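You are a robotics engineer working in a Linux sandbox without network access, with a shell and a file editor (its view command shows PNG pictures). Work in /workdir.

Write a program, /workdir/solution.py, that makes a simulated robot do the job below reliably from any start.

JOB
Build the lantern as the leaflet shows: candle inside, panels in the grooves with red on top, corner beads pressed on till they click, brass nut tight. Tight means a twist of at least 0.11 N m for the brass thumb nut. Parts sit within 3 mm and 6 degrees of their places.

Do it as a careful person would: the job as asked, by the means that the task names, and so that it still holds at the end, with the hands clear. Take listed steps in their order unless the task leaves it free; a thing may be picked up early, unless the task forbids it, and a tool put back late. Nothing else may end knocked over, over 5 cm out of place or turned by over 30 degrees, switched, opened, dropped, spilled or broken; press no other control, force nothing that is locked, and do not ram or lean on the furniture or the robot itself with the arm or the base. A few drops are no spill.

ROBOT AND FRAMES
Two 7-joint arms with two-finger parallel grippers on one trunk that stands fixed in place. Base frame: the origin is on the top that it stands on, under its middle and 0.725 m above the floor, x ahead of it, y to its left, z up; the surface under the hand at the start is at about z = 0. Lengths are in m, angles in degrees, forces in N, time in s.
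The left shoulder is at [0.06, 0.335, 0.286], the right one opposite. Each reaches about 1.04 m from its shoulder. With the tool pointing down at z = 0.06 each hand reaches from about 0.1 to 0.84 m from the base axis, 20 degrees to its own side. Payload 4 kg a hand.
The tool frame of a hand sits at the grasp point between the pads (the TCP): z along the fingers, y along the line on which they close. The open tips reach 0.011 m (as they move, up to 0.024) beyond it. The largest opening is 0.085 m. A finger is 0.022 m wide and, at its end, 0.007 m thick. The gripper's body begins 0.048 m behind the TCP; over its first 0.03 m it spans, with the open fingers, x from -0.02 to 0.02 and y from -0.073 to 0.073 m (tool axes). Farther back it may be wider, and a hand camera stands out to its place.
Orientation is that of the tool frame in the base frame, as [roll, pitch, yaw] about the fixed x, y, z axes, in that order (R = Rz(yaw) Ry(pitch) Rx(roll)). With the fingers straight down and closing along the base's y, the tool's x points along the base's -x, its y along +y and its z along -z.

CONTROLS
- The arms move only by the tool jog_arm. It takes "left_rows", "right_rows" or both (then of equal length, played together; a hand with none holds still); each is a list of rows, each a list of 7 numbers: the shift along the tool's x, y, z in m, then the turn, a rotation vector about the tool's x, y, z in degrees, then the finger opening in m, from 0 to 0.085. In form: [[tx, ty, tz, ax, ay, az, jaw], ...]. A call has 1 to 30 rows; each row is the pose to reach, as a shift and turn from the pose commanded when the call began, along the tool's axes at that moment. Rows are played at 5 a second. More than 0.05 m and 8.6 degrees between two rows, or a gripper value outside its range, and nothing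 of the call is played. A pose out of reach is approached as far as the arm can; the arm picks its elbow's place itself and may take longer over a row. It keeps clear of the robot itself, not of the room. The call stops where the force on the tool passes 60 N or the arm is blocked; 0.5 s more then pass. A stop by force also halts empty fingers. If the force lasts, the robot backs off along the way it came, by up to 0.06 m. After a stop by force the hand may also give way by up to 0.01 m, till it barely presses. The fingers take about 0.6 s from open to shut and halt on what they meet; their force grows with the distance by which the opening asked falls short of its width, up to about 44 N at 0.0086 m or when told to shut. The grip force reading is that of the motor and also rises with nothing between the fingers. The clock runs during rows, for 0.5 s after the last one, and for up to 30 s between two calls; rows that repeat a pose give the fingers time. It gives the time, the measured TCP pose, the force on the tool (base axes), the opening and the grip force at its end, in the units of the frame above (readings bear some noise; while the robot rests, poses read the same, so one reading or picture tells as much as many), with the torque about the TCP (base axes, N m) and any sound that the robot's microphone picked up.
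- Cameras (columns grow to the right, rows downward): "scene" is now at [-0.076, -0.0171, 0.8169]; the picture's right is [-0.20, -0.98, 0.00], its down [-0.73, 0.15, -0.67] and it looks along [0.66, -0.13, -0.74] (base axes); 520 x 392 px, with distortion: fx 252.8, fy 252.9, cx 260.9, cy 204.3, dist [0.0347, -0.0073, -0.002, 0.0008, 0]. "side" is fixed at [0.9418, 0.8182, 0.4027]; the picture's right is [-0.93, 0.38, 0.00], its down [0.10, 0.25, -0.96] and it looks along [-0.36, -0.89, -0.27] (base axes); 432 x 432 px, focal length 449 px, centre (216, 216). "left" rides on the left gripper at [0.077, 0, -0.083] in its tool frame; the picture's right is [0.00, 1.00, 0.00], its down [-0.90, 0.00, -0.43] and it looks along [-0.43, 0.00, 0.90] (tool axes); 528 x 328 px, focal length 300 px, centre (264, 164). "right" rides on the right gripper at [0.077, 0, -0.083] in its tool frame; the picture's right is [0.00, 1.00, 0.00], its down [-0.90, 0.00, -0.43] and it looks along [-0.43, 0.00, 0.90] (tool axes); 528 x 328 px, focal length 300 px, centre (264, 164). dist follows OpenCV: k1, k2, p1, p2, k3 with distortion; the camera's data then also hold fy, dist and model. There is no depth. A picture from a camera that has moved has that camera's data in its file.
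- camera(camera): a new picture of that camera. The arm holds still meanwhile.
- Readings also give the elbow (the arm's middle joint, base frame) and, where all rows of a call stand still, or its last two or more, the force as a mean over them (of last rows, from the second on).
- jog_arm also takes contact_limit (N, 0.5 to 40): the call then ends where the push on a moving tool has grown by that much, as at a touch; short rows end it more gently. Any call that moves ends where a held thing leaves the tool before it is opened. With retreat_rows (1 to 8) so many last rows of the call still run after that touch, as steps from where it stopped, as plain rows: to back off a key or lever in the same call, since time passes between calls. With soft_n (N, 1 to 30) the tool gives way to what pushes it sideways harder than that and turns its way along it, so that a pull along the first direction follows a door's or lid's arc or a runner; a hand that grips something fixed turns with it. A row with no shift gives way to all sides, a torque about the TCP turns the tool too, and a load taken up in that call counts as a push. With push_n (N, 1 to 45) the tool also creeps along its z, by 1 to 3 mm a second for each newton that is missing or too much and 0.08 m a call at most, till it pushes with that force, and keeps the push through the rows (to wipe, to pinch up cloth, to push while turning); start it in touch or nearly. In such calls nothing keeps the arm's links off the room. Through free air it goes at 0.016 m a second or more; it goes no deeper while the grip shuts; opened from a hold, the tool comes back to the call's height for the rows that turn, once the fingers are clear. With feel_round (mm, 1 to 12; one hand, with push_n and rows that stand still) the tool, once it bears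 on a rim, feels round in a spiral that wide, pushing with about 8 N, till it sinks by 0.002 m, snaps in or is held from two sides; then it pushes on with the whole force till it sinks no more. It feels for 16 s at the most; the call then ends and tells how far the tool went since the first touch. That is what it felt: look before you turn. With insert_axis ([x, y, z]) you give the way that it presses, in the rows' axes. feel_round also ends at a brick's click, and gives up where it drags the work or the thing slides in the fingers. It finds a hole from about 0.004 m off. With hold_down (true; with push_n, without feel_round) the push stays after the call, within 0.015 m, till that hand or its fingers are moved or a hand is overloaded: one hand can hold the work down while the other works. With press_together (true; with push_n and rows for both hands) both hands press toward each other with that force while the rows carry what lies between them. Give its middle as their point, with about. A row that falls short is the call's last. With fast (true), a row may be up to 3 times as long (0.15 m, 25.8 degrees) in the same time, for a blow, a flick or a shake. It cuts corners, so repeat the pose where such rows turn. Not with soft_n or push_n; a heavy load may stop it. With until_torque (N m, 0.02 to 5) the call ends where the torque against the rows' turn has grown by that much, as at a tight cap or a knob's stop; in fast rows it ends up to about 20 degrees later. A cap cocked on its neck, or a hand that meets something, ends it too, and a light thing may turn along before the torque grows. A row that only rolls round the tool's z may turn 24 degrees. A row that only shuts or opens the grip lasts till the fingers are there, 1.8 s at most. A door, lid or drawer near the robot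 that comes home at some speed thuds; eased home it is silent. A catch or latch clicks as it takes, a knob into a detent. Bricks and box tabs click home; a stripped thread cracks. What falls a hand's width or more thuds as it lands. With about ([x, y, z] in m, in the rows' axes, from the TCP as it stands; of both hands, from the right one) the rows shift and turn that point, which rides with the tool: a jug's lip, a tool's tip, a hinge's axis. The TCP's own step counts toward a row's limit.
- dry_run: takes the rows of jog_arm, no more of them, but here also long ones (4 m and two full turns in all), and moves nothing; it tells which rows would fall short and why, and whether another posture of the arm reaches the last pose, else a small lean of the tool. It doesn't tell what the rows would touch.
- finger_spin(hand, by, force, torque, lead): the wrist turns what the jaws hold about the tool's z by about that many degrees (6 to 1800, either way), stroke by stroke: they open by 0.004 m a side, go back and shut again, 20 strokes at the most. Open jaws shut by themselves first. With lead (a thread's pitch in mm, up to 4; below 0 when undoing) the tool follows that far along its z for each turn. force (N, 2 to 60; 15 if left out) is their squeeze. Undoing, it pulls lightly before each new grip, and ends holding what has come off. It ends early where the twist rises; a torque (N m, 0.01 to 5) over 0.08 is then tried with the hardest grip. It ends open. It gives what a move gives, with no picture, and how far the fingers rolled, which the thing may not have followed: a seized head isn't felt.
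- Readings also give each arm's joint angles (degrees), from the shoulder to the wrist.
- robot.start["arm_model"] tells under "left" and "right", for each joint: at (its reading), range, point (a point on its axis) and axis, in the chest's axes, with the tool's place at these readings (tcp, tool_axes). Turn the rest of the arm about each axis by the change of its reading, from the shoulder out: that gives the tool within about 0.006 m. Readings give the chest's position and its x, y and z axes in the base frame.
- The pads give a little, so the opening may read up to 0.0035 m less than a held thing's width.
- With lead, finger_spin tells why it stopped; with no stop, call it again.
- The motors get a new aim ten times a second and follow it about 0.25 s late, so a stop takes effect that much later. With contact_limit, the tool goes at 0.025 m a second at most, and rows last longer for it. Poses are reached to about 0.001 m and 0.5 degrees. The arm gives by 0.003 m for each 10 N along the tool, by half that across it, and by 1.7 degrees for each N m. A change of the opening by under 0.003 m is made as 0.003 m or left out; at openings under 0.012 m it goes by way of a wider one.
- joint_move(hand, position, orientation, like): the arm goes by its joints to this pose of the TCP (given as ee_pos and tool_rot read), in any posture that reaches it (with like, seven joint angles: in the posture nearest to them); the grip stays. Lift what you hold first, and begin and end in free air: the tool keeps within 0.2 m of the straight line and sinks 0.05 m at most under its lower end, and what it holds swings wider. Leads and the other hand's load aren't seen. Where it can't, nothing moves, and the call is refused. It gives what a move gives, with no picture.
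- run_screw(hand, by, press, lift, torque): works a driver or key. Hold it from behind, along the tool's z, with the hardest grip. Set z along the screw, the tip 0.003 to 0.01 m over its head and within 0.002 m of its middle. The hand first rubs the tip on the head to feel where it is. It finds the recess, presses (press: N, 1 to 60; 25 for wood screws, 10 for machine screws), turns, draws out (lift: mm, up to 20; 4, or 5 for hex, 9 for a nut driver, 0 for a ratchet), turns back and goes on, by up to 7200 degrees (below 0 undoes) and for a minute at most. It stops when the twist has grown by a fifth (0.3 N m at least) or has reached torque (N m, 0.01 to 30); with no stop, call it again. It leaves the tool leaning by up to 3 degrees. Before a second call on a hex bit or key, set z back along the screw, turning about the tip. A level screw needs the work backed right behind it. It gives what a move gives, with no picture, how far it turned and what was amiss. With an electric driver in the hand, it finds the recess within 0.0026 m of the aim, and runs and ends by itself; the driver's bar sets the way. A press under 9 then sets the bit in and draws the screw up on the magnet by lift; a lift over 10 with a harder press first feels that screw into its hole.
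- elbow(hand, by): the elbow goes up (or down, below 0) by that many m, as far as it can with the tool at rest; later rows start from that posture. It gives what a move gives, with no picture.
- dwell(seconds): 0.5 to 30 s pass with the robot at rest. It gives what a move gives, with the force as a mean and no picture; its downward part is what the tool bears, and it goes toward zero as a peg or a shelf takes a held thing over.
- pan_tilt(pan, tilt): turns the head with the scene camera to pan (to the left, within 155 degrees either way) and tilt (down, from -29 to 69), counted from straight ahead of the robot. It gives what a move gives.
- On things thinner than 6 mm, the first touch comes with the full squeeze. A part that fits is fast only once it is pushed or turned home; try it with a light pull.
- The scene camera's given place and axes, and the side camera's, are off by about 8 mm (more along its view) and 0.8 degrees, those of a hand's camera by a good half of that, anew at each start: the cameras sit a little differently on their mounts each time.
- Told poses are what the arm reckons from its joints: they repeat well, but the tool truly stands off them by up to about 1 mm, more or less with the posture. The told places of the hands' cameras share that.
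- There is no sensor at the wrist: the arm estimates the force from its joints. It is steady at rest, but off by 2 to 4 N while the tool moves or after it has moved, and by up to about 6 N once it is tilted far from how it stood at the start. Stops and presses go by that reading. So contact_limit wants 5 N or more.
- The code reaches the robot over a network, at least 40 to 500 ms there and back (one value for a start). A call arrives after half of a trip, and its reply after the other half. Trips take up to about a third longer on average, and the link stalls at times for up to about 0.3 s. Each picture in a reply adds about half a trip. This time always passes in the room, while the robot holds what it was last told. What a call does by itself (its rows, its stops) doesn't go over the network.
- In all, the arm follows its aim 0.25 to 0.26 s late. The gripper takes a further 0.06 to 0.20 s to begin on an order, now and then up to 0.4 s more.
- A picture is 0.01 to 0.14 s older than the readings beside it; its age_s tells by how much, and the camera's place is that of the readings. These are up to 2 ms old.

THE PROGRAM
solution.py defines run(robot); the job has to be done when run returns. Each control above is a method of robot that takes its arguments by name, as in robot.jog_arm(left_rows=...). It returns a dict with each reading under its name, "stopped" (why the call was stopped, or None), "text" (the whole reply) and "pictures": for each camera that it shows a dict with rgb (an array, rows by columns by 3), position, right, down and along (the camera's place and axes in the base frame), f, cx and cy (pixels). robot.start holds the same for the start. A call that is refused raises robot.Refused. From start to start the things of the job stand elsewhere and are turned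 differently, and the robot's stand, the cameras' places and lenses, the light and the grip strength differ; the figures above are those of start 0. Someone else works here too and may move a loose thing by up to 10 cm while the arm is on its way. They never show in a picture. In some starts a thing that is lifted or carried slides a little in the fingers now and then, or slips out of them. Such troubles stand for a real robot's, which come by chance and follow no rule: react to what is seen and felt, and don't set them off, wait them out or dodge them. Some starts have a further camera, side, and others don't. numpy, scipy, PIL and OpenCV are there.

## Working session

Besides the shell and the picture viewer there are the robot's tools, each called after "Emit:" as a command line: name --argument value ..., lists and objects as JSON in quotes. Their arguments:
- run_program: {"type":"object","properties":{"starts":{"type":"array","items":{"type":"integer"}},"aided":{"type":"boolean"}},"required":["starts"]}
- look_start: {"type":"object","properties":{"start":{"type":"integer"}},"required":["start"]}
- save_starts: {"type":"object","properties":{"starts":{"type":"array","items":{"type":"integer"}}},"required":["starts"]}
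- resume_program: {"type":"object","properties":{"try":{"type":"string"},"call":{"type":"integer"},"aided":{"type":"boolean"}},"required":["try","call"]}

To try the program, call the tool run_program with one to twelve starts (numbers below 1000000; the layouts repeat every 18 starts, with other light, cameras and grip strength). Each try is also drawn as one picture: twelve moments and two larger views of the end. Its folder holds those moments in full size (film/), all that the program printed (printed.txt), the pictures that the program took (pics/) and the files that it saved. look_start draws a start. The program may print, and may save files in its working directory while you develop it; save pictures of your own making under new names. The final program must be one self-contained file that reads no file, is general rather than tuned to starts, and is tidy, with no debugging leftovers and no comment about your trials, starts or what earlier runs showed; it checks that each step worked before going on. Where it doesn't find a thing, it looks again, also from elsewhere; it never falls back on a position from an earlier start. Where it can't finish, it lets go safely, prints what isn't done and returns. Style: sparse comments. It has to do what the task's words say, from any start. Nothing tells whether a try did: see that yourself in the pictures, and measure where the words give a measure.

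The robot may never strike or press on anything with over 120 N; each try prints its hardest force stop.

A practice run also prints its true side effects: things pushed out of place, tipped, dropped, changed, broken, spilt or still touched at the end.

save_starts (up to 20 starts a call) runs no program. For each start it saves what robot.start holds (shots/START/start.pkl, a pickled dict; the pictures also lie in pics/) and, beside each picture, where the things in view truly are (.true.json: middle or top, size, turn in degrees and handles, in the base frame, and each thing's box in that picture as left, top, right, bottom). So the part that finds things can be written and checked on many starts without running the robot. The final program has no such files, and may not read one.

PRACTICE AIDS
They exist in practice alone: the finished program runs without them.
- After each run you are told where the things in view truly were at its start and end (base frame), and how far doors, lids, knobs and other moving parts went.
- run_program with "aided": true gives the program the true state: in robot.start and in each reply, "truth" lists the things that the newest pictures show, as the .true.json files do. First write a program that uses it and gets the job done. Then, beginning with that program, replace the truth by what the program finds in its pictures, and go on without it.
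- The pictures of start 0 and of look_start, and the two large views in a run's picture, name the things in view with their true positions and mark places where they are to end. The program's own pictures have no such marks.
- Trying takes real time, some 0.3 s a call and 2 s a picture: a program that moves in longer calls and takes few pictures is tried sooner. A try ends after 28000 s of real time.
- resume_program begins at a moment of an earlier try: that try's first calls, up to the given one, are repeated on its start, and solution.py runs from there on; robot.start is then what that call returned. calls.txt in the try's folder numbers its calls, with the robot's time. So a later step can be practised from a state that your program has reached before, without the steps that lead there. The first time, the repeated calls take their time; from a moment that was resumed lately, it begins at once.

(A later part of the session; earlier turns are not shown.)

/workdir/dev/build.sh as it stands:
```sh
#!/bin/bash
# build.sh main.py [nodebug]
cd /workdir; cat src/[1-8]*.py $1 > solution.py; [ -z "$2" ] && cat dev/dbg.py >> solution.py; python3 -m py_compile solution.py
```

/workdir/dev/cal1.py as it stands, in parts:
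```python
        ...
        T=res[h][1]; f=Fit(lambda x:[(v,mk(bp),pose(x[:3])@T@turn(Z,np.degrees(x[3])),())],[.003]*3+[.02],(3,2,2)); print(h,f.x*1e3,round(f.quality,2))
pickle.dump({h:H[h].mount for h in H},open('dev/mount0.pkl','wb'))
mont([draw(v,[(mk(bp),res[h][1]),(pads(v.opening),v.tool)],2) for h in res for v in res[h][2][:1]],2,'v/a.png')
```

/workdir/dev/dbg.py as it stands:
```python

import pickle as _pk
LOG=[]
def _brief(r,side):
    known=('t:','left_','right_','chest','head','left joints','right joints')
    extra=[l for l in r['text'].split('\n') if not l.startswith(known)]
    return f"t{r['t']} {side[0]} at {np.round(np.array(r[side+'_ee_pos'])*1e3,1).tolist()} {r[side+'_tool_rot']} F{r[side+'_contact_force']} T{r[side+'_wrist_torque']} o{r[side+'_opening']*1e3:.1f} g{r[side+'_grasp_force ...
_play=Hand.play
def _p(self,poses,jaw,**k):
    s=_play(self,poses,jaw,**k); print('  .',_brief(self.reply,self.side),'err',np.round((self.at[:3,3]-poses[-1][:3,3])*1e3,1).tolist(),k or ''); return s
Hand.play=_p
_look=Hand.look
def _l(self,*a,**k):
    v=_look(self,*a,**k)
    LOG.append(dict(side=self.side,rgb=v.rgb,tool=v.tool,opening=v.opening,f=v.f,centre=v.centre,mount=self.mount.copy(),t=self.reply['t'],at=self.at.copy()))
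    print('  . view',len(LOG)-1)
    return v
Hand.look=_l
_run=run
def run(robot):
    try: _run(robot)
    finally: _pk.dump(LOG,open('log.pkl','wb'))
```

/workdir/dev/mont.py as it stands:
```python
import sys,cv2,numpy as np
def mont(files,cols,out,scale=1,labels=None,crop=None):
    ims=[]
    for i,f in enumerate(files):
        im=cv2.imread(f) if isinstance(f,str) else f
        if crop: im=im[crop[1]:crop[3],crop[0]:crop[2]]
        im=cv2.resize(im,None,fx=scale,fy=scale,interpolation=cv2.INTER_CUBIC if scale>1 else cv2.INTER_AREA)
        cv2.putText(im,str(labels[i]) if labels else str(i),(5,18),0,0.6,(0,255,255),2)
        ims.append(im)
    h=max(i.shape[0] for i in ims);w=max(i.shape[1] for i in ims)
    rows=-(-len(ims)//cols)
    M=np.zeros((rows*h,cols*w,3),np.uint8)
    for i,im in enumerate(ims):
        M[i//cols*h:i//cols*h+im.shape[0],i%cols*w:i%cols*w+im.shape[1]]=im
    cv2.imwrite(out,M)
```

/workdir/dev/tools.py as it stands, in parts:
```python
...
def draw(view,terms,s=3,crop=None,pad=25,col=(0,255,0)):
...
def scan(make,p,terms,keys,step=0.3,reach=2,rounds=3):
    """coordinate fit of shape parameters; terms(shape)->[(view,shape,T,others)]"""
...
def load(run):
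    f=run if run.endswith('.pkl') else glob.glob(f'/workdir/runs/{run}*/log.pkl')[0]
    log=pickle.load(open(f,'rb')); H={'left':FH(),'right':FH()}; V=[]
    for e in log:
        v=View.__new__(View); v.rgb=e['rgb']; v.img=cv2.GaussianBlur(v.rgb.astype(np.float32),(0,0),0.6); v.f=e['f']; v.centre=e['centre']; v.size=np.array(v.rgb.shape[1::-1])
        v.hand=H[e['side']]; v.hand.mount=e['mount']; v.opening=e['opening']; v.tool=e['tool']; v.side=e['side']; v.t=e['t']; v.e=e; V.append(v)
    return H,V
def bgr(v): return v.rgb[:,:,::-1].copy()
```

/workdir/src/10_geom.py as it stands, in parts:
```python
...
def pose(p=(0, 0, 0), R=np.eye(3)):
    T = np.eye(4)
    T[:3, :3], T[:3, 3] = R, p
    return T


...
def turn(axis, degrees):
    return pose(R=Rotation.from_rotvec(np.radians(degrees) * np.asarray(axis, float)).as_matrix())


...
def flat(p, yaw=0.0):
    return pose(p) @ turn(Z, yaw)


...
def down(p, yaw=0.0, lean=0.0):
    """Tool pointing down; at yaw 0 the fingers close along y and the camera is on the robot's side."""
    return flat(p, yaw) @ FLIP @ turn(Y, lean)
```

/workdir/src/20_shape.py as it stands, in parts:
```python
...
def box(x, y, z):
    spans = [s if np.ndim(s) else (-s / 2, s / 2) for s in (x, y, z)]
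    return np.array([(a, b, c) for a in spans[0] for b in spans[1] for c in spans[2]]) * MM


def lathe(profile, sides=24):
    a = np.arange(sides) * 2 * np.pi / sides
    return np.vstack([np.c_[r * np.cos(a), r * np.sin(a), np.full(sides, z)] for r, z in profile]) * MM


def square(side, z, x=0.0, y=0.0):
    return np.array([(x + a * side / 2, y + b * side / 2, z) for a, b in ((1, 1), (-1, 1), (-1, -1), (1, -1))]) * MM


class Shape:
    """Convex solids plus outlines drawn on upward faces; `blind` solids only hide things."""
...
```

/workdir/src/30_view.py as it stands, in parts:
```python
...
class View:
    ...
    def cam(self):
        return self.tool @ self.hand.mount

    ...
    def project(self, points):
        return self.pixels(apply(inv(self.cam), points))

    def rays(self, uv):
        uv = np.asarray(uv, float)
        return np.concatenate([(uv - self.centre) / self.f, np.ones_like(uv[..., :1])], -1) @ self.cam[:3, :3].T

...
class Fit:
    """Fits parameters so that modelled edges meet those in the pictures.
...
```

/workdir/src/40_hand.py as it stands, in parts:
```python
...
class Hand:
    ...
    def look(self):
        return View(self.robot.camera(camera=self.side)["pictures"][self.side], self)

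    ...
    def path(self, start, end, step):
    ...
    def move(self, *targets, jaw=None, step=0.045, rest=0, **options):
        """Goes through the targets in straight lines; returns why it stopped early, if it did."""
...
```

Emit:
run_program --starts '[0]'

```text
start 0: the program ran to its end; ended at 92 s after 59 calls; force stops 0; side effects: lantern post0 is still touched; picture: runs/006_start0/film.png
truly, at the start (base frame, m): battery candle middle [0.683, 0.057, 0.04], turned -102.0 degrees; grooved post middle [0.635, 0.155, 0.083], turned 90.0 degrees; grooved post middle [0.635, 0.215, 0.083], turned 90.0 degrees; grooved post middle [0.635, 0.275, 0.083], turned 90.0 degrees; grooved post middle [0.635, 0.335, 0.083], turned 90.0 degrees; red and blue panel middle [0.495, 0.164, 0.063], turned 180.0 degrees; red and blue panel middle [0.495, 0.22, 0.063], turned 180.0 degrees; red and blue panel middle [0.495, 0.276, 0.063], turned 180.0 degrees; red and blue panel middle [0.495, 0.332, 0.063], turned 180.0 degrees; top frame middle [0.49, -0.22, 0.04], turned 90.0 degrees; lantern roof middle [0.509, -0.409, 0.029], turned -48.0 degrees; red corner bead middle [0.61, -0.153, 0.019], turned 95.0 degrees; red corner bead middle [0.595, -0.215, 0.019], turned 176.0 degrees; red corner bead middle [0.71, -0.317, 0.01], turned 100.0 degrees; red corner bead middle [0.665, -0.106, 0.019], turned 15.0 degrees; brass thumb nut middle [0.602, -0.434, 0.024], turned 44.0 degrees
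truly, at the end (base frame, m): battery candle middle [0.683, 0.057, 0.04], turned -102.0 degrees; grooved post middle [0.55, 0.051, 0.237], turned 180.0 degrees; grooved post middle [0.635, 0.215, 0.083], turned 90.0 degrees; grooved post middle [0.635, 0.275, 0.083], turned 90.0 degrees; grooved post middle [0.635, 0.335, 0.083], turned 90.0 degrees; red and blue panel middle [0.495, 0.164, 0.063], turned -180.0 degrees; red and blue panel middle [0.495, 0.22, 0.063], turned -180.0 degrees; red and blue panel middle [0.495, 0.276, 0.063], turned -180.0 degrees; red and blue panel middle [0.495, 0.332, 0.063], turned -180.0 degrees; top frame middle [0.49, -0.22, 0.04], turned 90.0 degrees; lantern roof middle [0.509, -0.409, 0.029], turned -48.0 degrees; red corner bead middle [0.61, -0.153, 0.019], turned 95.0 degrees; red corner bead middle [0.595, -0.215, 0.019], turned 176.0 degrees; red corner bead middle [0.71, -0.317, 0.01], turned 100.0 degrees; red corner bead middle [0.665, -0.106, 0.019], turned 15.0 degrees; brass thumb nut middle [0.602, -0.434, 0.024], turned 44.0 degrees
-0.2, -0.13] o85.3 g0.0 j[19, 62, -15, 41, 13, 78, 61]  err [-0.2, 0.5, -0.6] 
  . view 16
  . t64.2 l at [495.3, 190.1, 160.0] [-180.0, 0.1, 0.0] F[2.0, -0.7, -1.6] T[0.04, 0.41, 0.07] o85.3 g0.1 j[18, 29, 1, 97, 0, 54, -17]  err [0.3, 0.1, 0.0] 
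  . view 17
  . t67.5 l at [494.9, 190.1, 170.2] [-179.9, 0.0, -90.1] F[1.0, -0.7, -1.1] T[0.23, 0.1, 0.1] o85.3 g0.0 j[2, 30, -23, 96, 14, 56, 60]  err [-0.1, 0.1, 0.2] 
  . view 18
  . t69.1 l at [635.1, 155.4, 249.5] [179.6, 0.0, -89.9] F[1.7, -1.9, -0.4] T[0.22, 0.18, -0.08] o40.8 g0.1 j[8, 45, -21, 52, 14, 86, 65]  err [0.1, 0.4, -0.5] 
  . t70.7 l at [634.8, 155.3, 121.1] [179.7, 0.0, -89.9] F[1.3, -0.1, 0.3] T[0.05, 0.13, -0.09] o40.8 g0.0 j[8, 51, -20, 65, 16, 67, 63]  err [-0.2, 0.3, -0.9] 
  . view 19
  . t72.0 l at [634.8, 155.3, 121.4] [179.8, 0.0, -89.9] F[1.6, 0.1, 0.3] T[0.04, 0.1, -0.08] o18.0 g44.0 j[8, 51, -20, 66, 16, 67, 63]  err [-0.2, 0.3, -0.6] 
  . view 20
  . t73.4 l at [634.7, 155.8, 140.3] [179.7, 0.0, -89.9] F[1.0, 0.0, -1.7] T[0.01, 0.1, -0.01] o18.0 g43.6 j[8, 50, -20, 64, 16, 69, 63]  err [-0.3, 0.8, 0.3] 
  . t75.6 l at [549.3, 50.4, 279.8] [179.8, 0.1, -89.9] F[-0.6, -0.5, 1.0] T[-0.01, -0.06, -0.09] o18.0 g43.7 j[20, 39, -21, 59, 13, 85, 52]  err [-0.7, 0.4, -0.2] 
  . view 21
  . t80.9 r at [546.6, -115.8, 208.2] [179.6, 50.6, -75.8] F[0.8, -2.0, -2.3] T[0.21, 0.11, -0.11] o85.3 g0.1 j[-19, 48, -31, 81, -29, 68, -66]  err [0.6, 0.2, 0.2] 
  . t81.9 r at [550.0, -100.2, 200.2] [179.8, 55.0, -89.9] F[-1.0, -3.7, -1.8] T[0.33, -0.04, -0.16] o85.3 g0.1 j[-24, 47, -36, 95, -40, 51, -64]  err [0.0, -0.2, 0.2] 
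  . view 22
  . t83.1 r at [549.5, -130.5, 260.4] [-179.7, 54.9, -89.8] F[-0.7, -0.3, -1.9] T[0.11, 0.08, -0.17] o85.3 g0.1 j[-28, 40, -35, 91, -39, 60, -68]  err [-0.5, -0.5, 0.4] 
  . view 23
  . t84.6 r at [550.1, -200.5, 339.9] [-179.8, 55.0, -89.9] F[-0.4, -1.4, -2.5] T[0.2, 0.07, -0.19] o85.3 g0.0 j[-34, 36, -33, 82, -37, 76, -73]  err [0.1, -0.5, -0.1] 
  . view 24
  . t87.7 l at [549.8, 50.1, 279.8] [-179.9, 0.2, -0.1] F[0.2, -0.7, -2.6] T[0.18, -0.14, 0.09] o18.0 g43.8 j[29, 37, -1, 59, 1, 84, -30]  err [-0.2, 0.1, -0.2] 
  . view 25
  . t89.7 r at [550.1, -20.4, 179.4] [179.9, 60.1, -90.2] F[-0.7, -2.9, -0.9] T[0.2, -0.07, -0.12] o85.3 g0.0 j[-19, 53, -40, 96, -47, 41, -59]  err [0.1, -0.4, -0.6] 
  . view 26
  . t92.2 r at [550.3, -199.7, 300.5] [180.0, 0.1, -90.2] F[1.6, 0.4, -1.4] T[-0.19, 0.39, -0.06] o85.3 g0.1 j[11, 28, -6, 71, 3, 81, -107]  err [0.3, 0.3, 0.5]
```

```bash
cd /workdir; python3 - <<'E'
import sys; sys.path.insert(0,'dev')
from tools import *
H,V=load('006')
fl=lambda i: bgr(V[i])[::-1,::-1].copy()
mont([fl(22),fl(24),fl(25),fl(26),bgr(V[21]),bgr(V[13])],2,'v/a.png',scale=1.7,labels=[22,24,25,26,21,13])
E
```

```text
(no output)
```

View /workdir/v/a.png

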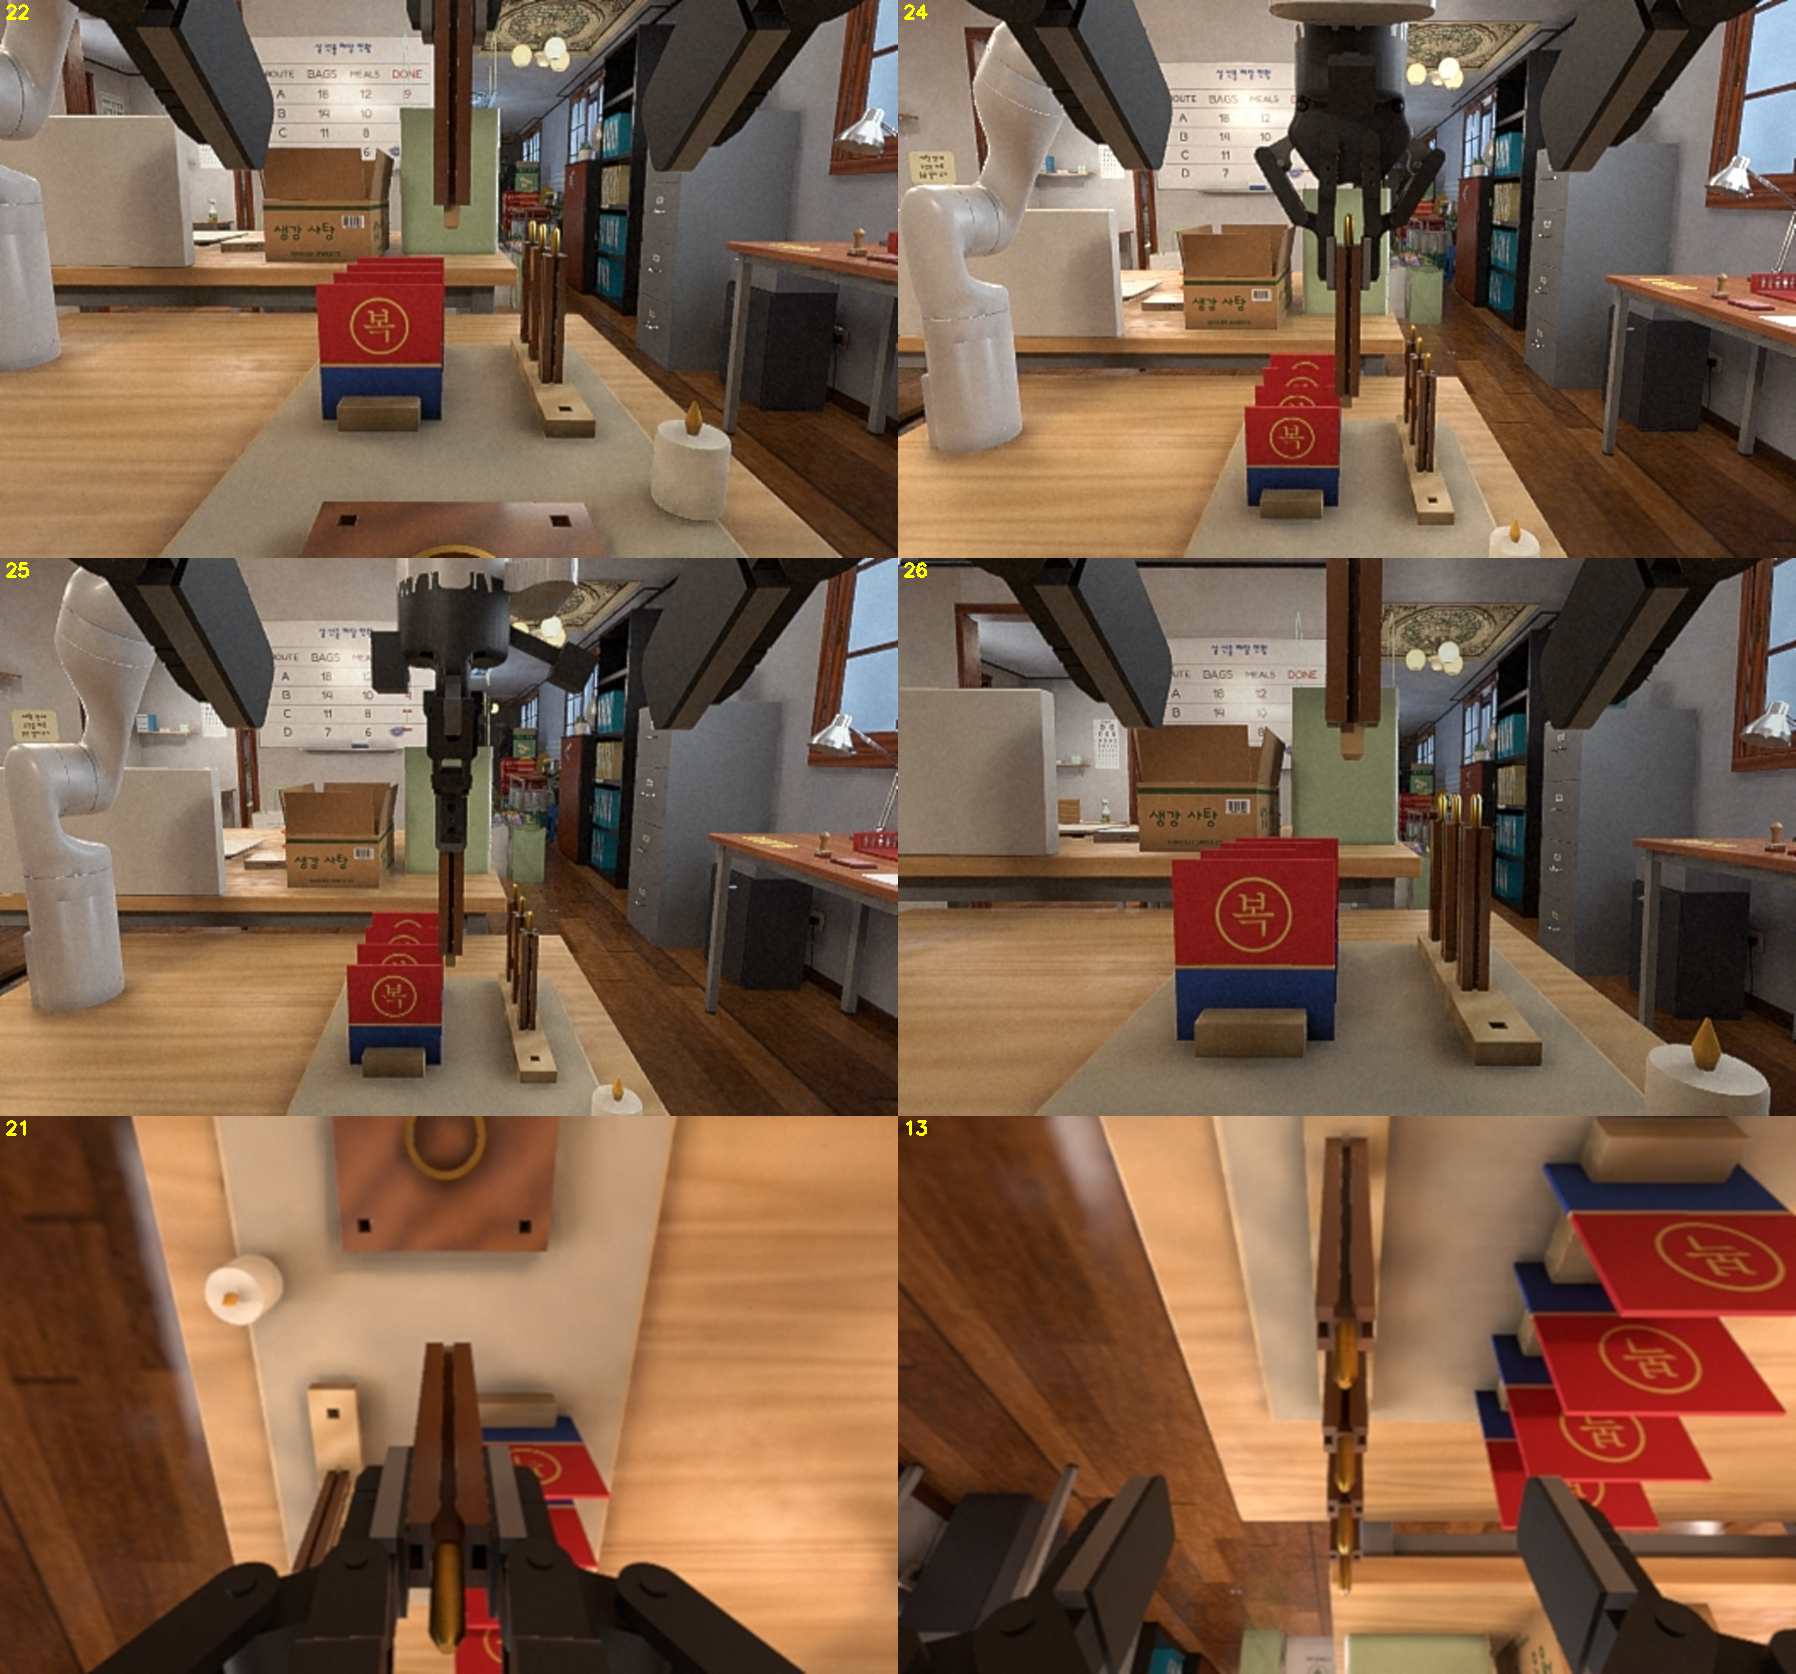

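```bash
cd /workdir; cat > dev/m1.py <<'E'
from tools import *
H,V=load('006')
M=pickle.load(open('dev/mount0.pkl','rb'))
for h in H: H[h].mount=M[h]
def onplane(v,uv,axis,val):
    r=v.rays(np.array(uv,float)); e=v.cam[:3,3]; return (e+r*(val-e[axis])/r[...,axis:axis+1])
def ortho(v,axis,val,a,ra,b,rb,res=0.2,grid=10):
    A,B=np.meshgrid(np.arange(*ra,res),np.arange(*rb,res)[::-1]); P=np.zeros((*A.shape,3)); P[...,axis]=val; P[...,a]=A; P[...,b]=B
    uv=v.project(P*1e-3).astype(np.float32); im=cv2.remap(bgr(v),uv,None,cv2.INTER_CUBIC)
    im=np.clip((im/255.)**0.7*255,0,255).astype(np.uint8)
    for g in range(int(np.ceil(ra[0]/grid))*grid,int(ra[1]),grid):
        x=int((g-ra[0])/res); im[::6,x]=(0,255,0); cv2.putText(im,str(g),(x+1,im.shape[0]-4),0,.4,(255,255,0))
    for g in range(int(np.ceil(rb[0]/grid))*grid,int(rb[1]),grid):
        y=min(int((rb[1]-g)/res),im.shape[0]-1); im[y,::6]=(0,255,0); cv2.putText(im,str(g),(1,y-2),0,.4,(255,255,0))
    return im
if __name__=='__main__':
    mont([ortho(V[26],1,47,0,(530,570),2,(160,200),0.08,5),ortho(V[26],1,215,0,(615,655),2,(120,160),0.08,5),ortho(V[22],1,57,0,(655,711),2,(0,76),0.15,10)],3,'v/a.png')
    mont([ortho(V[25],1,50,0,(470,660),2,(240,480),0.33,20),ortho(V[24],1,50,0,(460,640),2,(240,480),0.33,20)],2,'v/b.png')
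    mont([bgr(V[21])[190:328,220:310],bgr(V[13])[80:218,220:310],bgr(V[19])[190:328,220:310]],3,'v/c.png',scale=5)
E
python3 dev/m1.py
```

```text
(no output)
```

View /workdir/v/a.png

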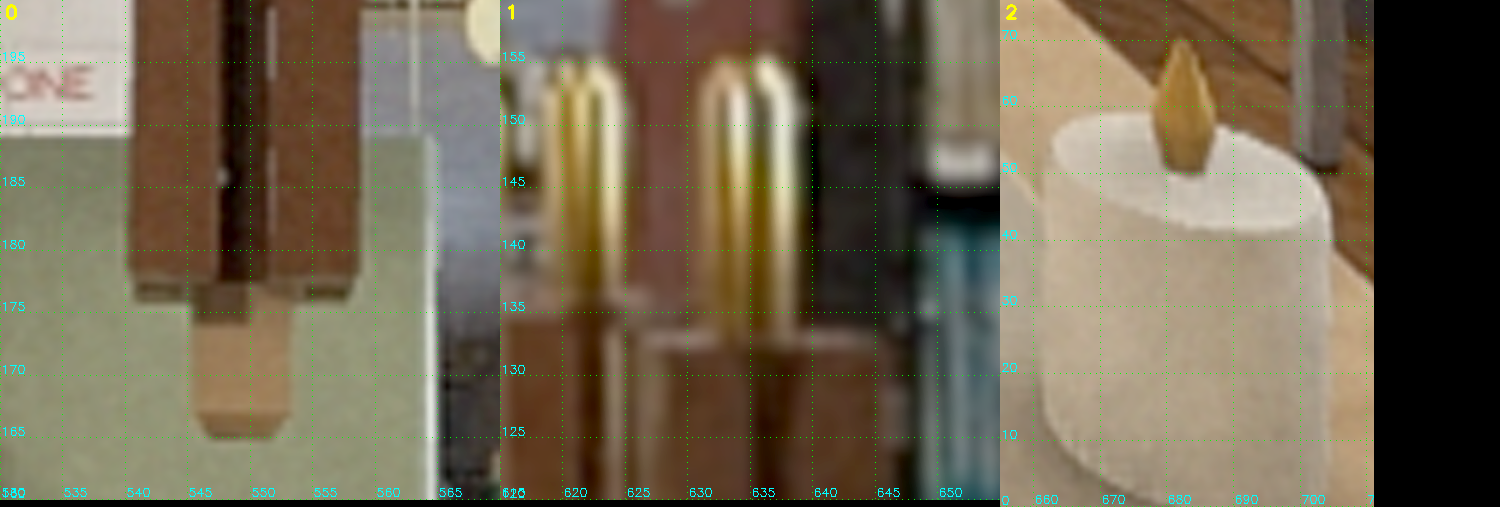

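View /workdir/v/b.png

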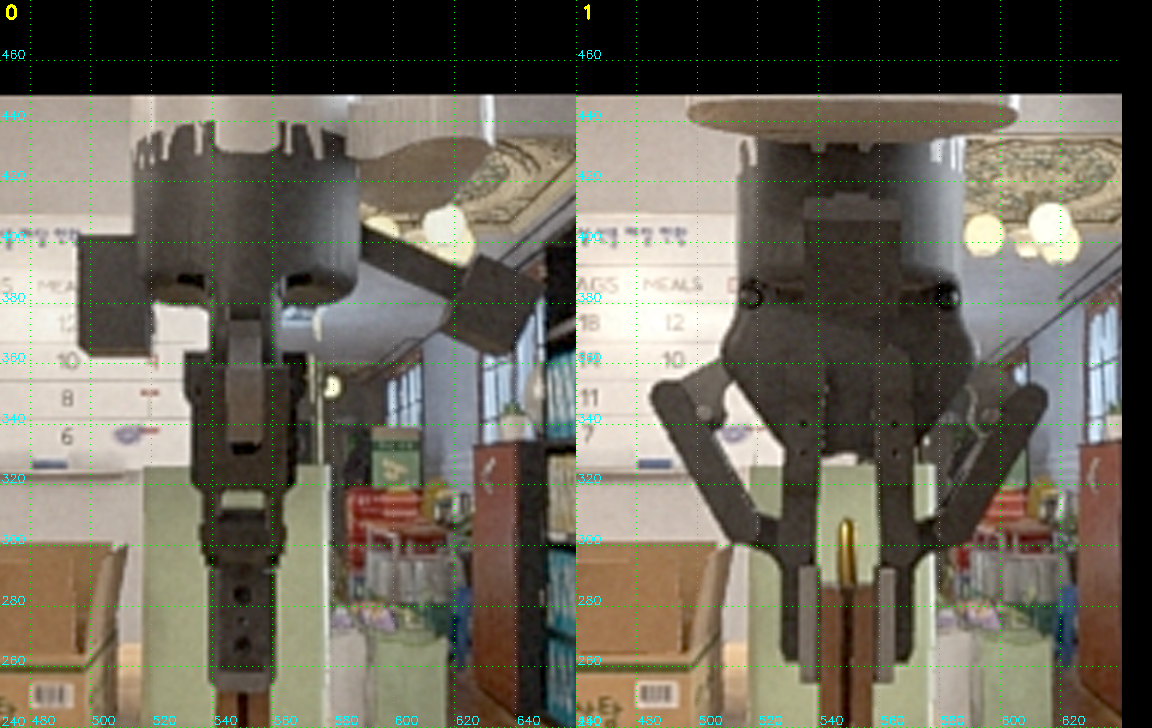

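View /workdir/v/c.png

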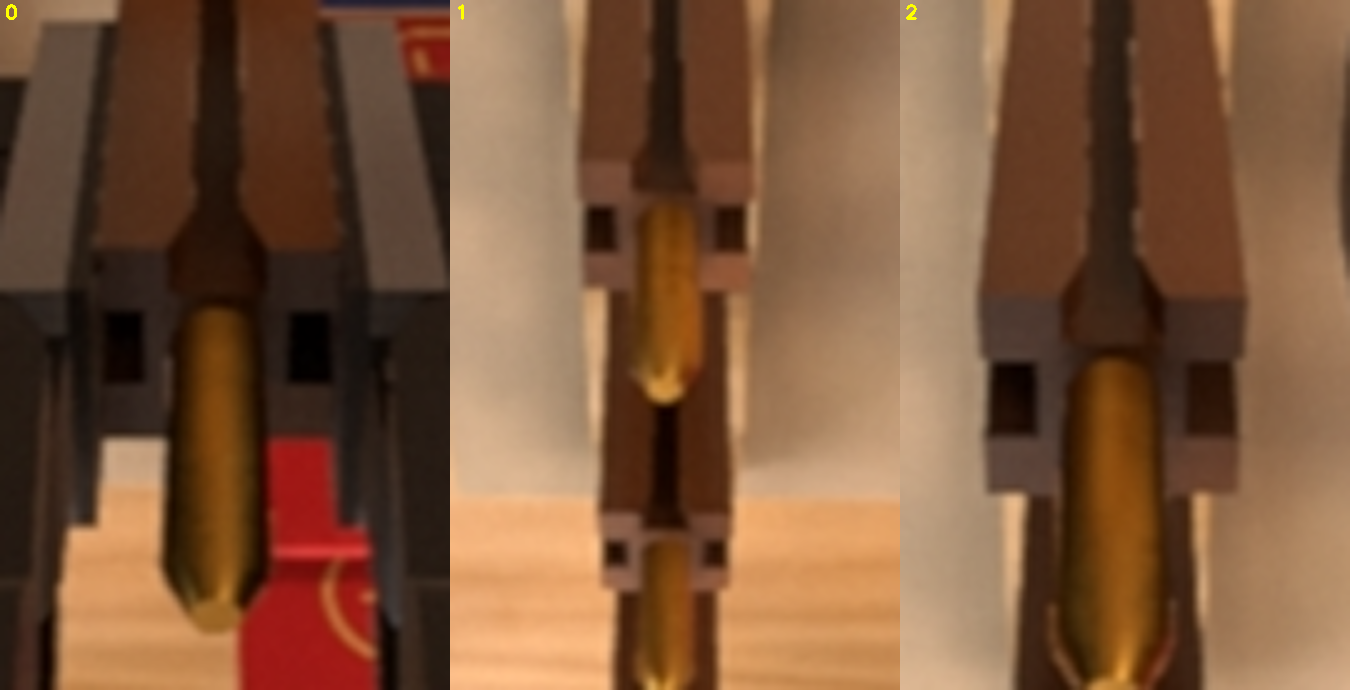

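```bash
cd /workdir; cat > dev/m2.py <<'E'
from m1 import *
def frame(p):
    c=[(a,b) for a in(1,-1) for b in(1,-1)]
    return Shape([box(136,136,(0,p['t'])),box(p['b'],p['b'],(p['t'],p['bh'])),lathe([(p['r'],p['bh']),(p['r'],59.5),(p['r']-1,61)],12)],[square(p['hole'],p['t'],a*52,b*52) for a,b in c]+[square(p['w'],p['t'],a*p['wp'],b*p['wp']) for a,b in c])
def roof(p):
    return Shape([np.vstack([square(p['s'],0),square(p['s'],p['e']),square(p['b'],p['k'])]),box(p['b'],p['b'],(p['k'],p['h']))],[square(p['hole'],p['h'])])
def nut(p): return Shape([lathe([(p['r'],0),(p['r'],p['a'])]),lathe([(p['r2'],p['b']),(p['r3'],p['h'])])],crease=180)
def bead(p): return Shape([lathe([(p['r0'],0),(p['r'],p['c']),(p['r'],p['a']),(p['r3'],p['h'])])],crease=180,tone=(1,-1,-0.6))
def candle(p): return Shape([lathe([(p['r'],0),(p['r'],p['a'])],32),lathe([(3,p['a']),(4.5,p['a']+7),(0.8,61)],12)])
def panel(p): return Shape([box(p['w'],p['t'],(0,p['h']))],blind=[box(62,50,(0,20))])
J={'frame':(frame,dict(t=10,b=20,bh=34,r=3,hole=8,w=26,wp=22),flat([.49,-.22,.009]),[0,1,2]),
'roof':(roof,dict(s=84,e=3,b=30,k=26,h=40,hole=7),flat([.509,-.409,.009],-48),[3,4,5]),
'nut':(nut,dict(r=13,a=15,r2=12.5,b=17,r3=2,h=29),flat([.602,-.434,.009]),[6,7,8]),
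'bead':(bead,dict(r0=9,c=2,r=10,a=15,r3=5,h=20),flat([.595,-.215,.009]),[9,10,11]),
'candle':(candle,dict(r=19,a=42),flat([.683,.057,.009]),[15,16,22,12]),
}
ims=[]
for n in (sys.argv[1:] or J):
    mk,p,T0,ids=J[n]; vs=[V[i] for i in ids]; x=None
    for rep in range(3):
        sh=mk(p); P=lambda x:pose([x[0],x[1],0])@T0@turn(Z,np.degrees(x[2]))
        f=Fit(lambda x:[(v,sh,P(x),()) for v in vs],[.002,.002,.02],(4,3,2,2),x=x); x=f.x
        c=scan(mk,p,lambda s:[(v,s,P(x),()) for v in vs],list(p),[1,.5,.25][rep],4 if rep==0 else 2,2)
    print(n,x*1e3,round(c,2),p)
    for v in vs[:3]:
        im=draw(v,[(mk(p),P(x))],6,'auto',8); ims.append(cv2.resize(im,None,fx=360/max(im.shape),fy=360/max(im.shape),interpolation=cv2.INTER_AREA))
mont([ims[i+k] for k in range(3) for i in range(0,len(ims),3)],len(ims)//3,'v/a.png')
E
python3 dev/m2.py
```

```text
frame [-0.55 -0.19 -1.89] 0.81 {'t': 9.8, 'b': 21.82, 'bh': 29.71, 'r': 3.08, 'hole': 8.51, 'w': 26.1, 'wp': 22.08}
roof [-0.69 -0.15  4.58] 0.79 {'s': 84.84, 'e': 3.73, 'b': 29.81, 'k': 22.63, 'h': 39.71, 'hole': 7.6}
nut [-0.52  0.09 -0.12] 0.72 {'r': 13.0, 'a': 16.02, 'r2': 12.05, 'b': 18.07, 'r3': 1.98, 'h': 29.25}
bead [-0.6   0.02  0.01] 0.91 {'r0': 7.09, 'c': 3.99, 'r': 9.7, 'a': 14.99, 'r3': 5.71, 'h': 19.15}
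candle [ 0.24 -0.37 -0.74] 0.65 {'r': 18.65, 'a': 41.45}
```

View /workdir/v/a.png

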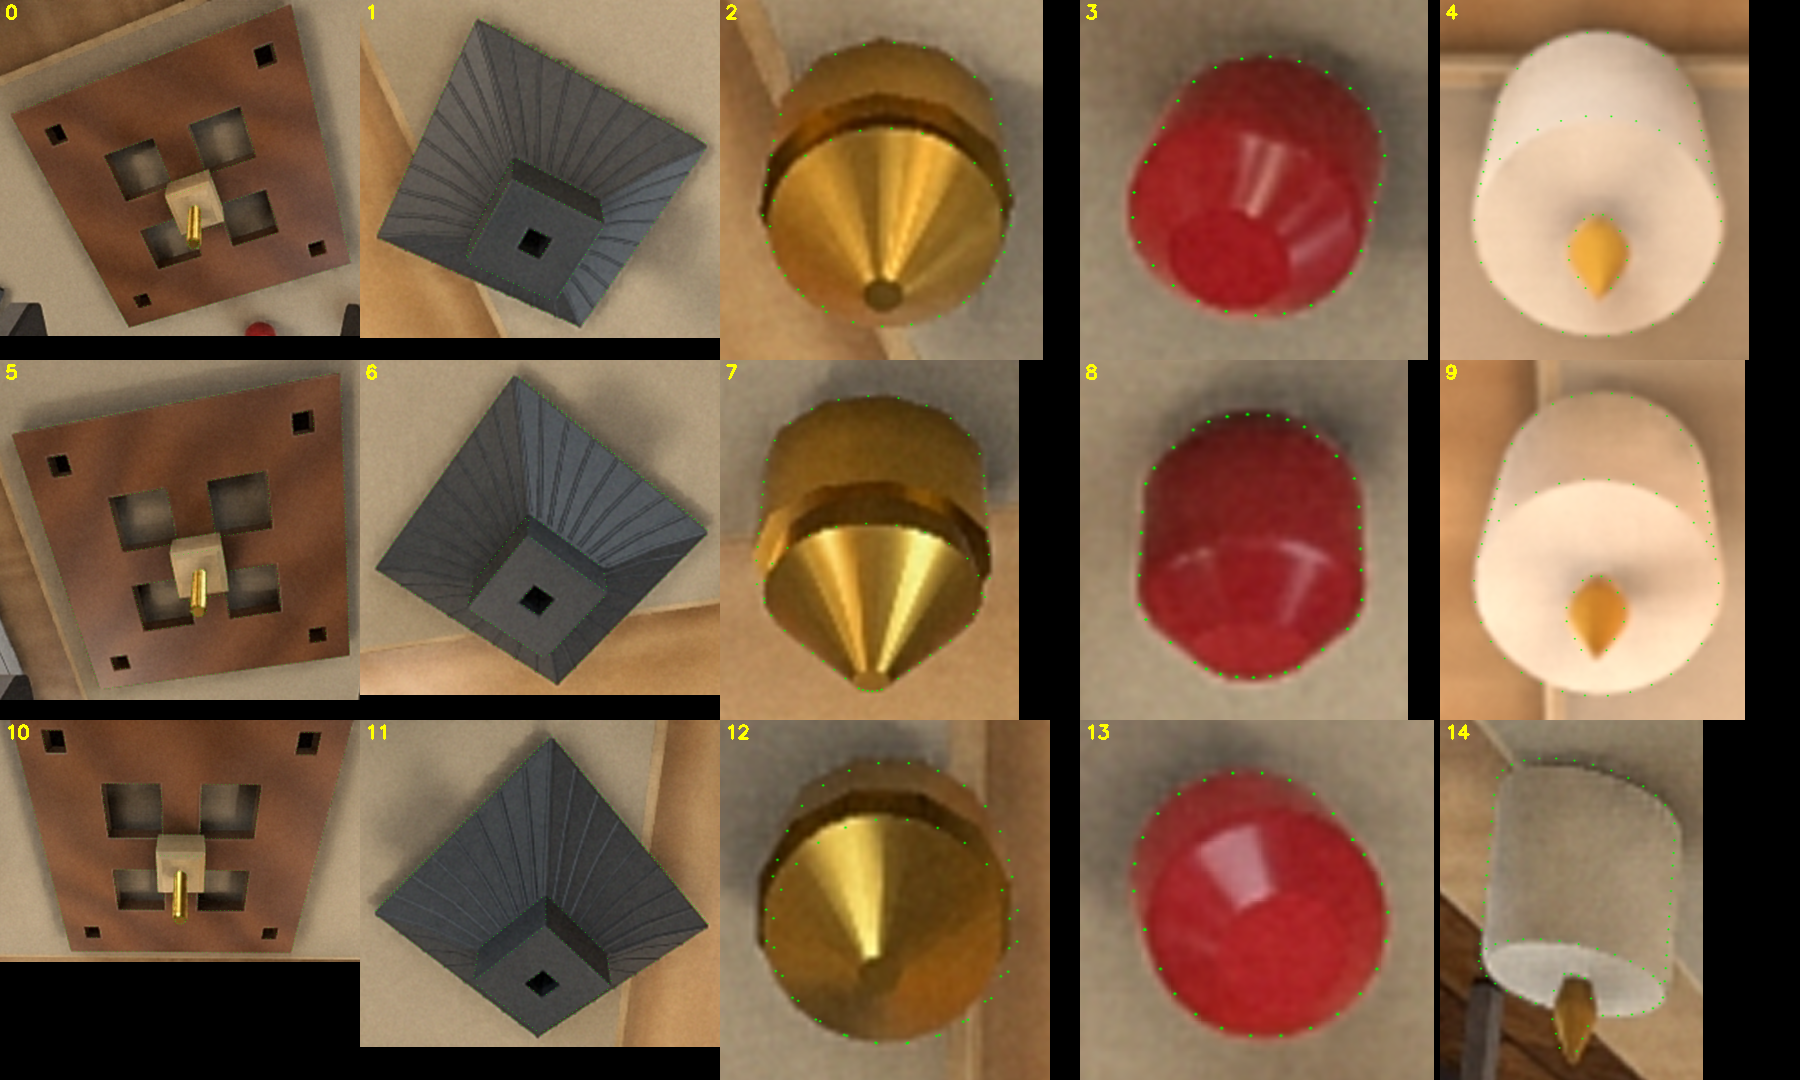

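```bash
cd /workdir; cat > dev/x1.py <<'E'
def run(robot):
    L,R=Hand(robot,'left'),Hand(robot,'right')
    L.move(down((0.53,0.10,0.32),270,0)); L.move(down((0.53,0.03,0.25),270,-60))
    for p,z,yaw,jaw in (((0.5944,-0.215),0.036,-90,0.04),((0.6015,-0.434),0.036,-90,0.05),((0.5083,-0.4091),0.056,-138,0.05),((0.4895,-0.2202),0.046,-90,0.04)):
        R.move(down((*p,0.15),yaw),jaw=jaw); R.move(down((*p,z),yaw),step=0.03); R.look(); R.move(jaw=0.0); R.look()
        R.move(down((*p,0.1),yaw)); R.look()
        y=-0.08 if z<0.04 else -0.12
        R.move(down((0.53,y-0.05,0.29),-90),down((0.53,y,0.29),-90)); L.look(); R.look()
        R.move(down((0.53,y,0.27),-90,55)); L.look(); R.look()
        R.move(down((0.53,-0.2,0.27),-90),down((*p,0.1),yaw)); R.move(down((*p,z+0.001),yaw),contact_limit=6); R.move(jaw=jaw); R.move(down((*p,0.15),yaw))
E
dev/build.sh dev/x1.py
```

```text
(no output)
```

Emit:
run_program --starts '[0]'

```text
start 0: the program ran to its end; ended at 94 s after 71 calls; force stops 0; side effects: none; picture: runs/007_start0/film.png
truly, at the start (base frame, m): battery candle middle [0.683, 0.057, 0.04], turned -102.0 degrees; grooved post middle [0.635, 0.155, 0.083], turned 90.0 degrees; grooved post middle [0.635, 0.215, 0.083], turned 90.0 degrees; grooved post middle [0.635, 0.275, 0.083], turned 90.0 degrees; grooved post middle [0.635, 0.335, 0.083], turned 90.0 degrees; red and blue panel middle [0.495, 0.164, 0.063], turned 180.0 degrees; red and blue panel middle [0.495, 0.22, 0.063], turned 180.0 degrees; red and blue panel middle [0.495, 0.276, 0.063], turned 180.0 degrees; red and blue panel middle [0.495, 0.332, 0.063], turned 180.0 degrees; top frame middle [0.49, -0.22, 0.04], turned 90.0 degrees; lantern roof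 middle [0.509, -0.409, 0.029], turned -48.0 degrees; red corner bead middle [0.61, -0.153, 0.019], turned 95.0 degrees; red corner bead middle [0.595, -0.215, 0.019], turned 176.0 degrees; red corner bead middle [0.71, -0.317, 0.01], turned 100.0 degrees; red corner bead middle [0.665, -0.106, 0.019], turned 15.0 degrees; brass thumb nut middle [0.602, -0.434, 0.024], turned 44.0 degrees
truly, at the end (base frame, m): battery candle middle [0.683, 0.057, 0.04], turned -102.0 degrees; grooved post middle [0.635, 0.155, 0.083], turned 90.0 degrees; grooved post middle [0.635, 0.215, 0.083], turned 90.0 degrees; grooved post middle [0.635, 0.275, 0.083], turned 90.0 degrees; grooved post middle [0.635, 0.335, 0.083], turned 90.0 degrees; red and blue panel middle [0.495, 0.164, 0.063], turned -180.0 degrees; red and blue panel middle [0.495, 0.22, 0.063], turned -180.0 degrees; red and blue panel middle [0.495, 0.276, 0.063], turned -180.0 degrees; red and blue panel middle [0.495, 0.332, 0.063], turned -180.0 degrees; top frame middle [0.489, -0.22, 0.04], turned 90.0 degrees; lantern roof middle [0.509, -0.409, 0.029], turned -48.0 degrees; red corner bead middle [0.61, -0.153, 0.019], turned 95.0 degrees; red corner bead middle [0.594, -0.215, 0.019], turned 175.0 degrees; red corner bead middle [0.71, -0.317, 0.01], turned 100.0 degrees; red corner bead middle [0.665, -0.106, 0.019], turned 15.0 degrees; brass thumb nut middle [0.598, -0.435, 0.024], turned 42.0 degrees
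5, 48, 74]  err [-0.9, 0.1, -0.3] 
  . view 19
  . view 20
  . t68.6 r at [508.5, -409.4, 99.8] [180.0, -0.2, 42.0] F[0.6, 0.2, -2.1] T[-0.13, 0.19, -0.06] o30.0 g44.1 j[-33, 39, -35, 101, 29, 49, 27]  err [0.2, -0.3, -0.2] 
  . t70.9 r at [508.2, -409.8, 56.2] [-180.0, -0.1, 42.2] F[0.8, -0.9, -1.0] T[0.0, 0.2, 0.15] o30.0 g44.2 j[-31, 44, -32, 103, 33, 43, 24]  err [-0.1, -0.7, -0.8] {'contact_limit': 6}
  . t72.1 r at [508.2, -409.7, 56.2] [-180.0, -0.1, 42.2] F[0.8, -0.9, -0.5] T[0.01, 0.21, 0.15] o49.5 g0.1 j[-31, 44, -32, 103, 33, 43, 24]  err [-0.1, -0.6, -0.8] 
  . t74.0 r at [508.1, -409.4, 148.6] [-180.0, -0.1, 42.2] F[1.5, 0.3, -2.5] T[-0.14, 0.48, 0.01] o49.5 g0.0 j[-35, 35, -38, 98, 25, 56, 30]  err [-0.2, -0.3, -1.4] 
  . t76.0 r at [489.0, -219.6, 148.4] [179.8, 0.4, 90.4] F[0.6, 0.6, -1.0] T[-0.25, 0.02, 0.0] o39.5 g0.2 j[-17, 38, -50, 100, 34, 58, 45]  err [-0.5, 0.6, -1.6] 
  . t78.2 r at [489.5, -220.8, 45.1] [179.8, 0.3, 90.3] F[-0.5, 0.3, -1.9] T[-0.1, 0.0, 0.02] o39.5 g0.0 j[-12, 47, -42, 105, 44, 45, 37]  err [0.0, -0.6, -0.9] 
  . view 21
  . t79.5 r at [489.5, -220.8, 45.1] [179.7, 0.3, 90.3] F[-1.2, -0.3, -1.2] T[-0.15, -0.11, -0.04] o22.0 g43.9 j[-12, 47, -42, 106, 44, 45, 37]  err [0.0, -0.6, -0.9] 
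  . view 22
  . t80.8 r at [489.3, -220.3, 99.3] [179.8, 0.3, 90.2] F[0.6, -0.8, -2.5] T[-0.04, 0.2, -0.16] o22.0 g43.6 j[-15, 42, -46, 103, 39, 52, 41]  err [-0.2, -0.1, -0.7] 
  . view 23
  . t83.0 r at [529.2, -120.5, 288.5] [179.9, 0.4, 90.2] F[0.6, 0.9, -2.2] T[-0.4, 0.1, 0.09] o22.0 g43.7 j[-2, 38, -51, 70, 29, 85, 45]  err [-0.8, -0.5, -1.5] 
  . view 24
  . view 25
  . t85.5 r at [528.1, -119.5, 269.5] [179.4, -55.0, 90.8] F[0.2, -0.9, -4.2] T[0.26, -0.01, -0.03] o22.0 g44.1 j[-44, 59, -78, 95, 5, 48, 74]  err [-1.9, 0.5, -0.5] 
  . view 26
  . view 27
  . t88.8 r at [489.2, -220.6, 99.0] [179.8, -0.1, 90.0] F[0.6, -0.8, -3.5] T[-0.11, 0.16, 0.08] o22.0 g44.1 j[-16, 42, -47, 103, 39, 52, 41]  err [-0.3, -0.4, -1.0] 
  . t91.5 r at [489.2, -220.7, 46.4] [179.8, -0.1, 90.1] F[0.9, -0.3, -1.8] T[-0.17, 0.16, 0.12] o22.0 g43.6 j[-13, 47, -42, 106, 44, 45, 37]  err [-0.3, -0.5, -0.6] {'contact_limit': 6}
  . t92.7 r at [489.3, -220.8, 46.7] [179.8, -0.1, 90.0] F[0.9, -0.4, -0.7] T[-0.16, 0.16, 0.12] o40.0 g0.0 j[-13, 47, -42, 106, 44, 45, 37]  err [-0.2, -0.6, -0.3] 
  . t94.0 r at [488.9, -220.7, 149.6] [179.7, -0.1, 90.0] F[0.8, 0.5, -0.9] T[-0.19, 0.17, -0.1] o40.0 g0.1 j[-18, 38, -51, 100, 34, 58, 45]  err [-0.6, -0.5, -0.4]
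```

```bash
cd /workdir; grep -o "o[0-9.]* g4[0-9.]*" runs/007_start0/printed.txt | tr '\n' ' '; cat > dev/m3.py <<'E'
from m1 import *
H,V=load('007')
for h in H: H[h].mount=M[h]
fl=lambda i: cv2.flip(bgr(V[i]),-1)
a=[ortho(V[3],1,-80,0,(512,548),2,(255,291),0.09,5),ortho(V[5],1,-100,0,(512,548),2,(240,276),0.09,5),ortho(V[10],1,-80,0,(510,552),2,(255,297),0.105,5),ortho(V[12],1,-100,0,(510,552),2,(235,277),0.105,5),
ortho(V[17],1,-120,0,(475,585),2,(215,325),0.275,10),ortho(V[19],1,-160,0,(475,585),2,(185,295),0.275,10),ortho(V[24],1,-120,0,(440,620),2,(190,370),0.45,20),ortho(V[26],1,-150,0,(430,630),2,(150,350),0.5,20)]
mont(a,4,'v/a.png')
mont([bgr(V[i])[130:328,180:350] for i in (2,4,9,11)]+[cv2.resize(bgr(V[i]),None,fx=.6,fy=.6)[:,73:243] for i in (16,18)]+[cv2.resize(bgr(V[i]),None,fx=.32,fy=.32) for i in (23,25)],4,'v/b.png',scale=2.4)
E
python3 dev/m3.py
```

```text
o20.0 g43.6 o20.0 g44.2 o20.0 g43.4 o20.0 g43.4 o20.0 g43.7 o20.0 g43.6 o26.7 g44.1 o30.0 g43.9 o30.0 g43.4 o30.0 g43.2 o30.0 g43.9 o30.0 g44.1 o30.0 g44.2 o22.0 g43.9 o22.0 g43.6 o22.0 g43.7 o22.0 g44.1 o22.0 g44.1 o22.0 g43.6 
```

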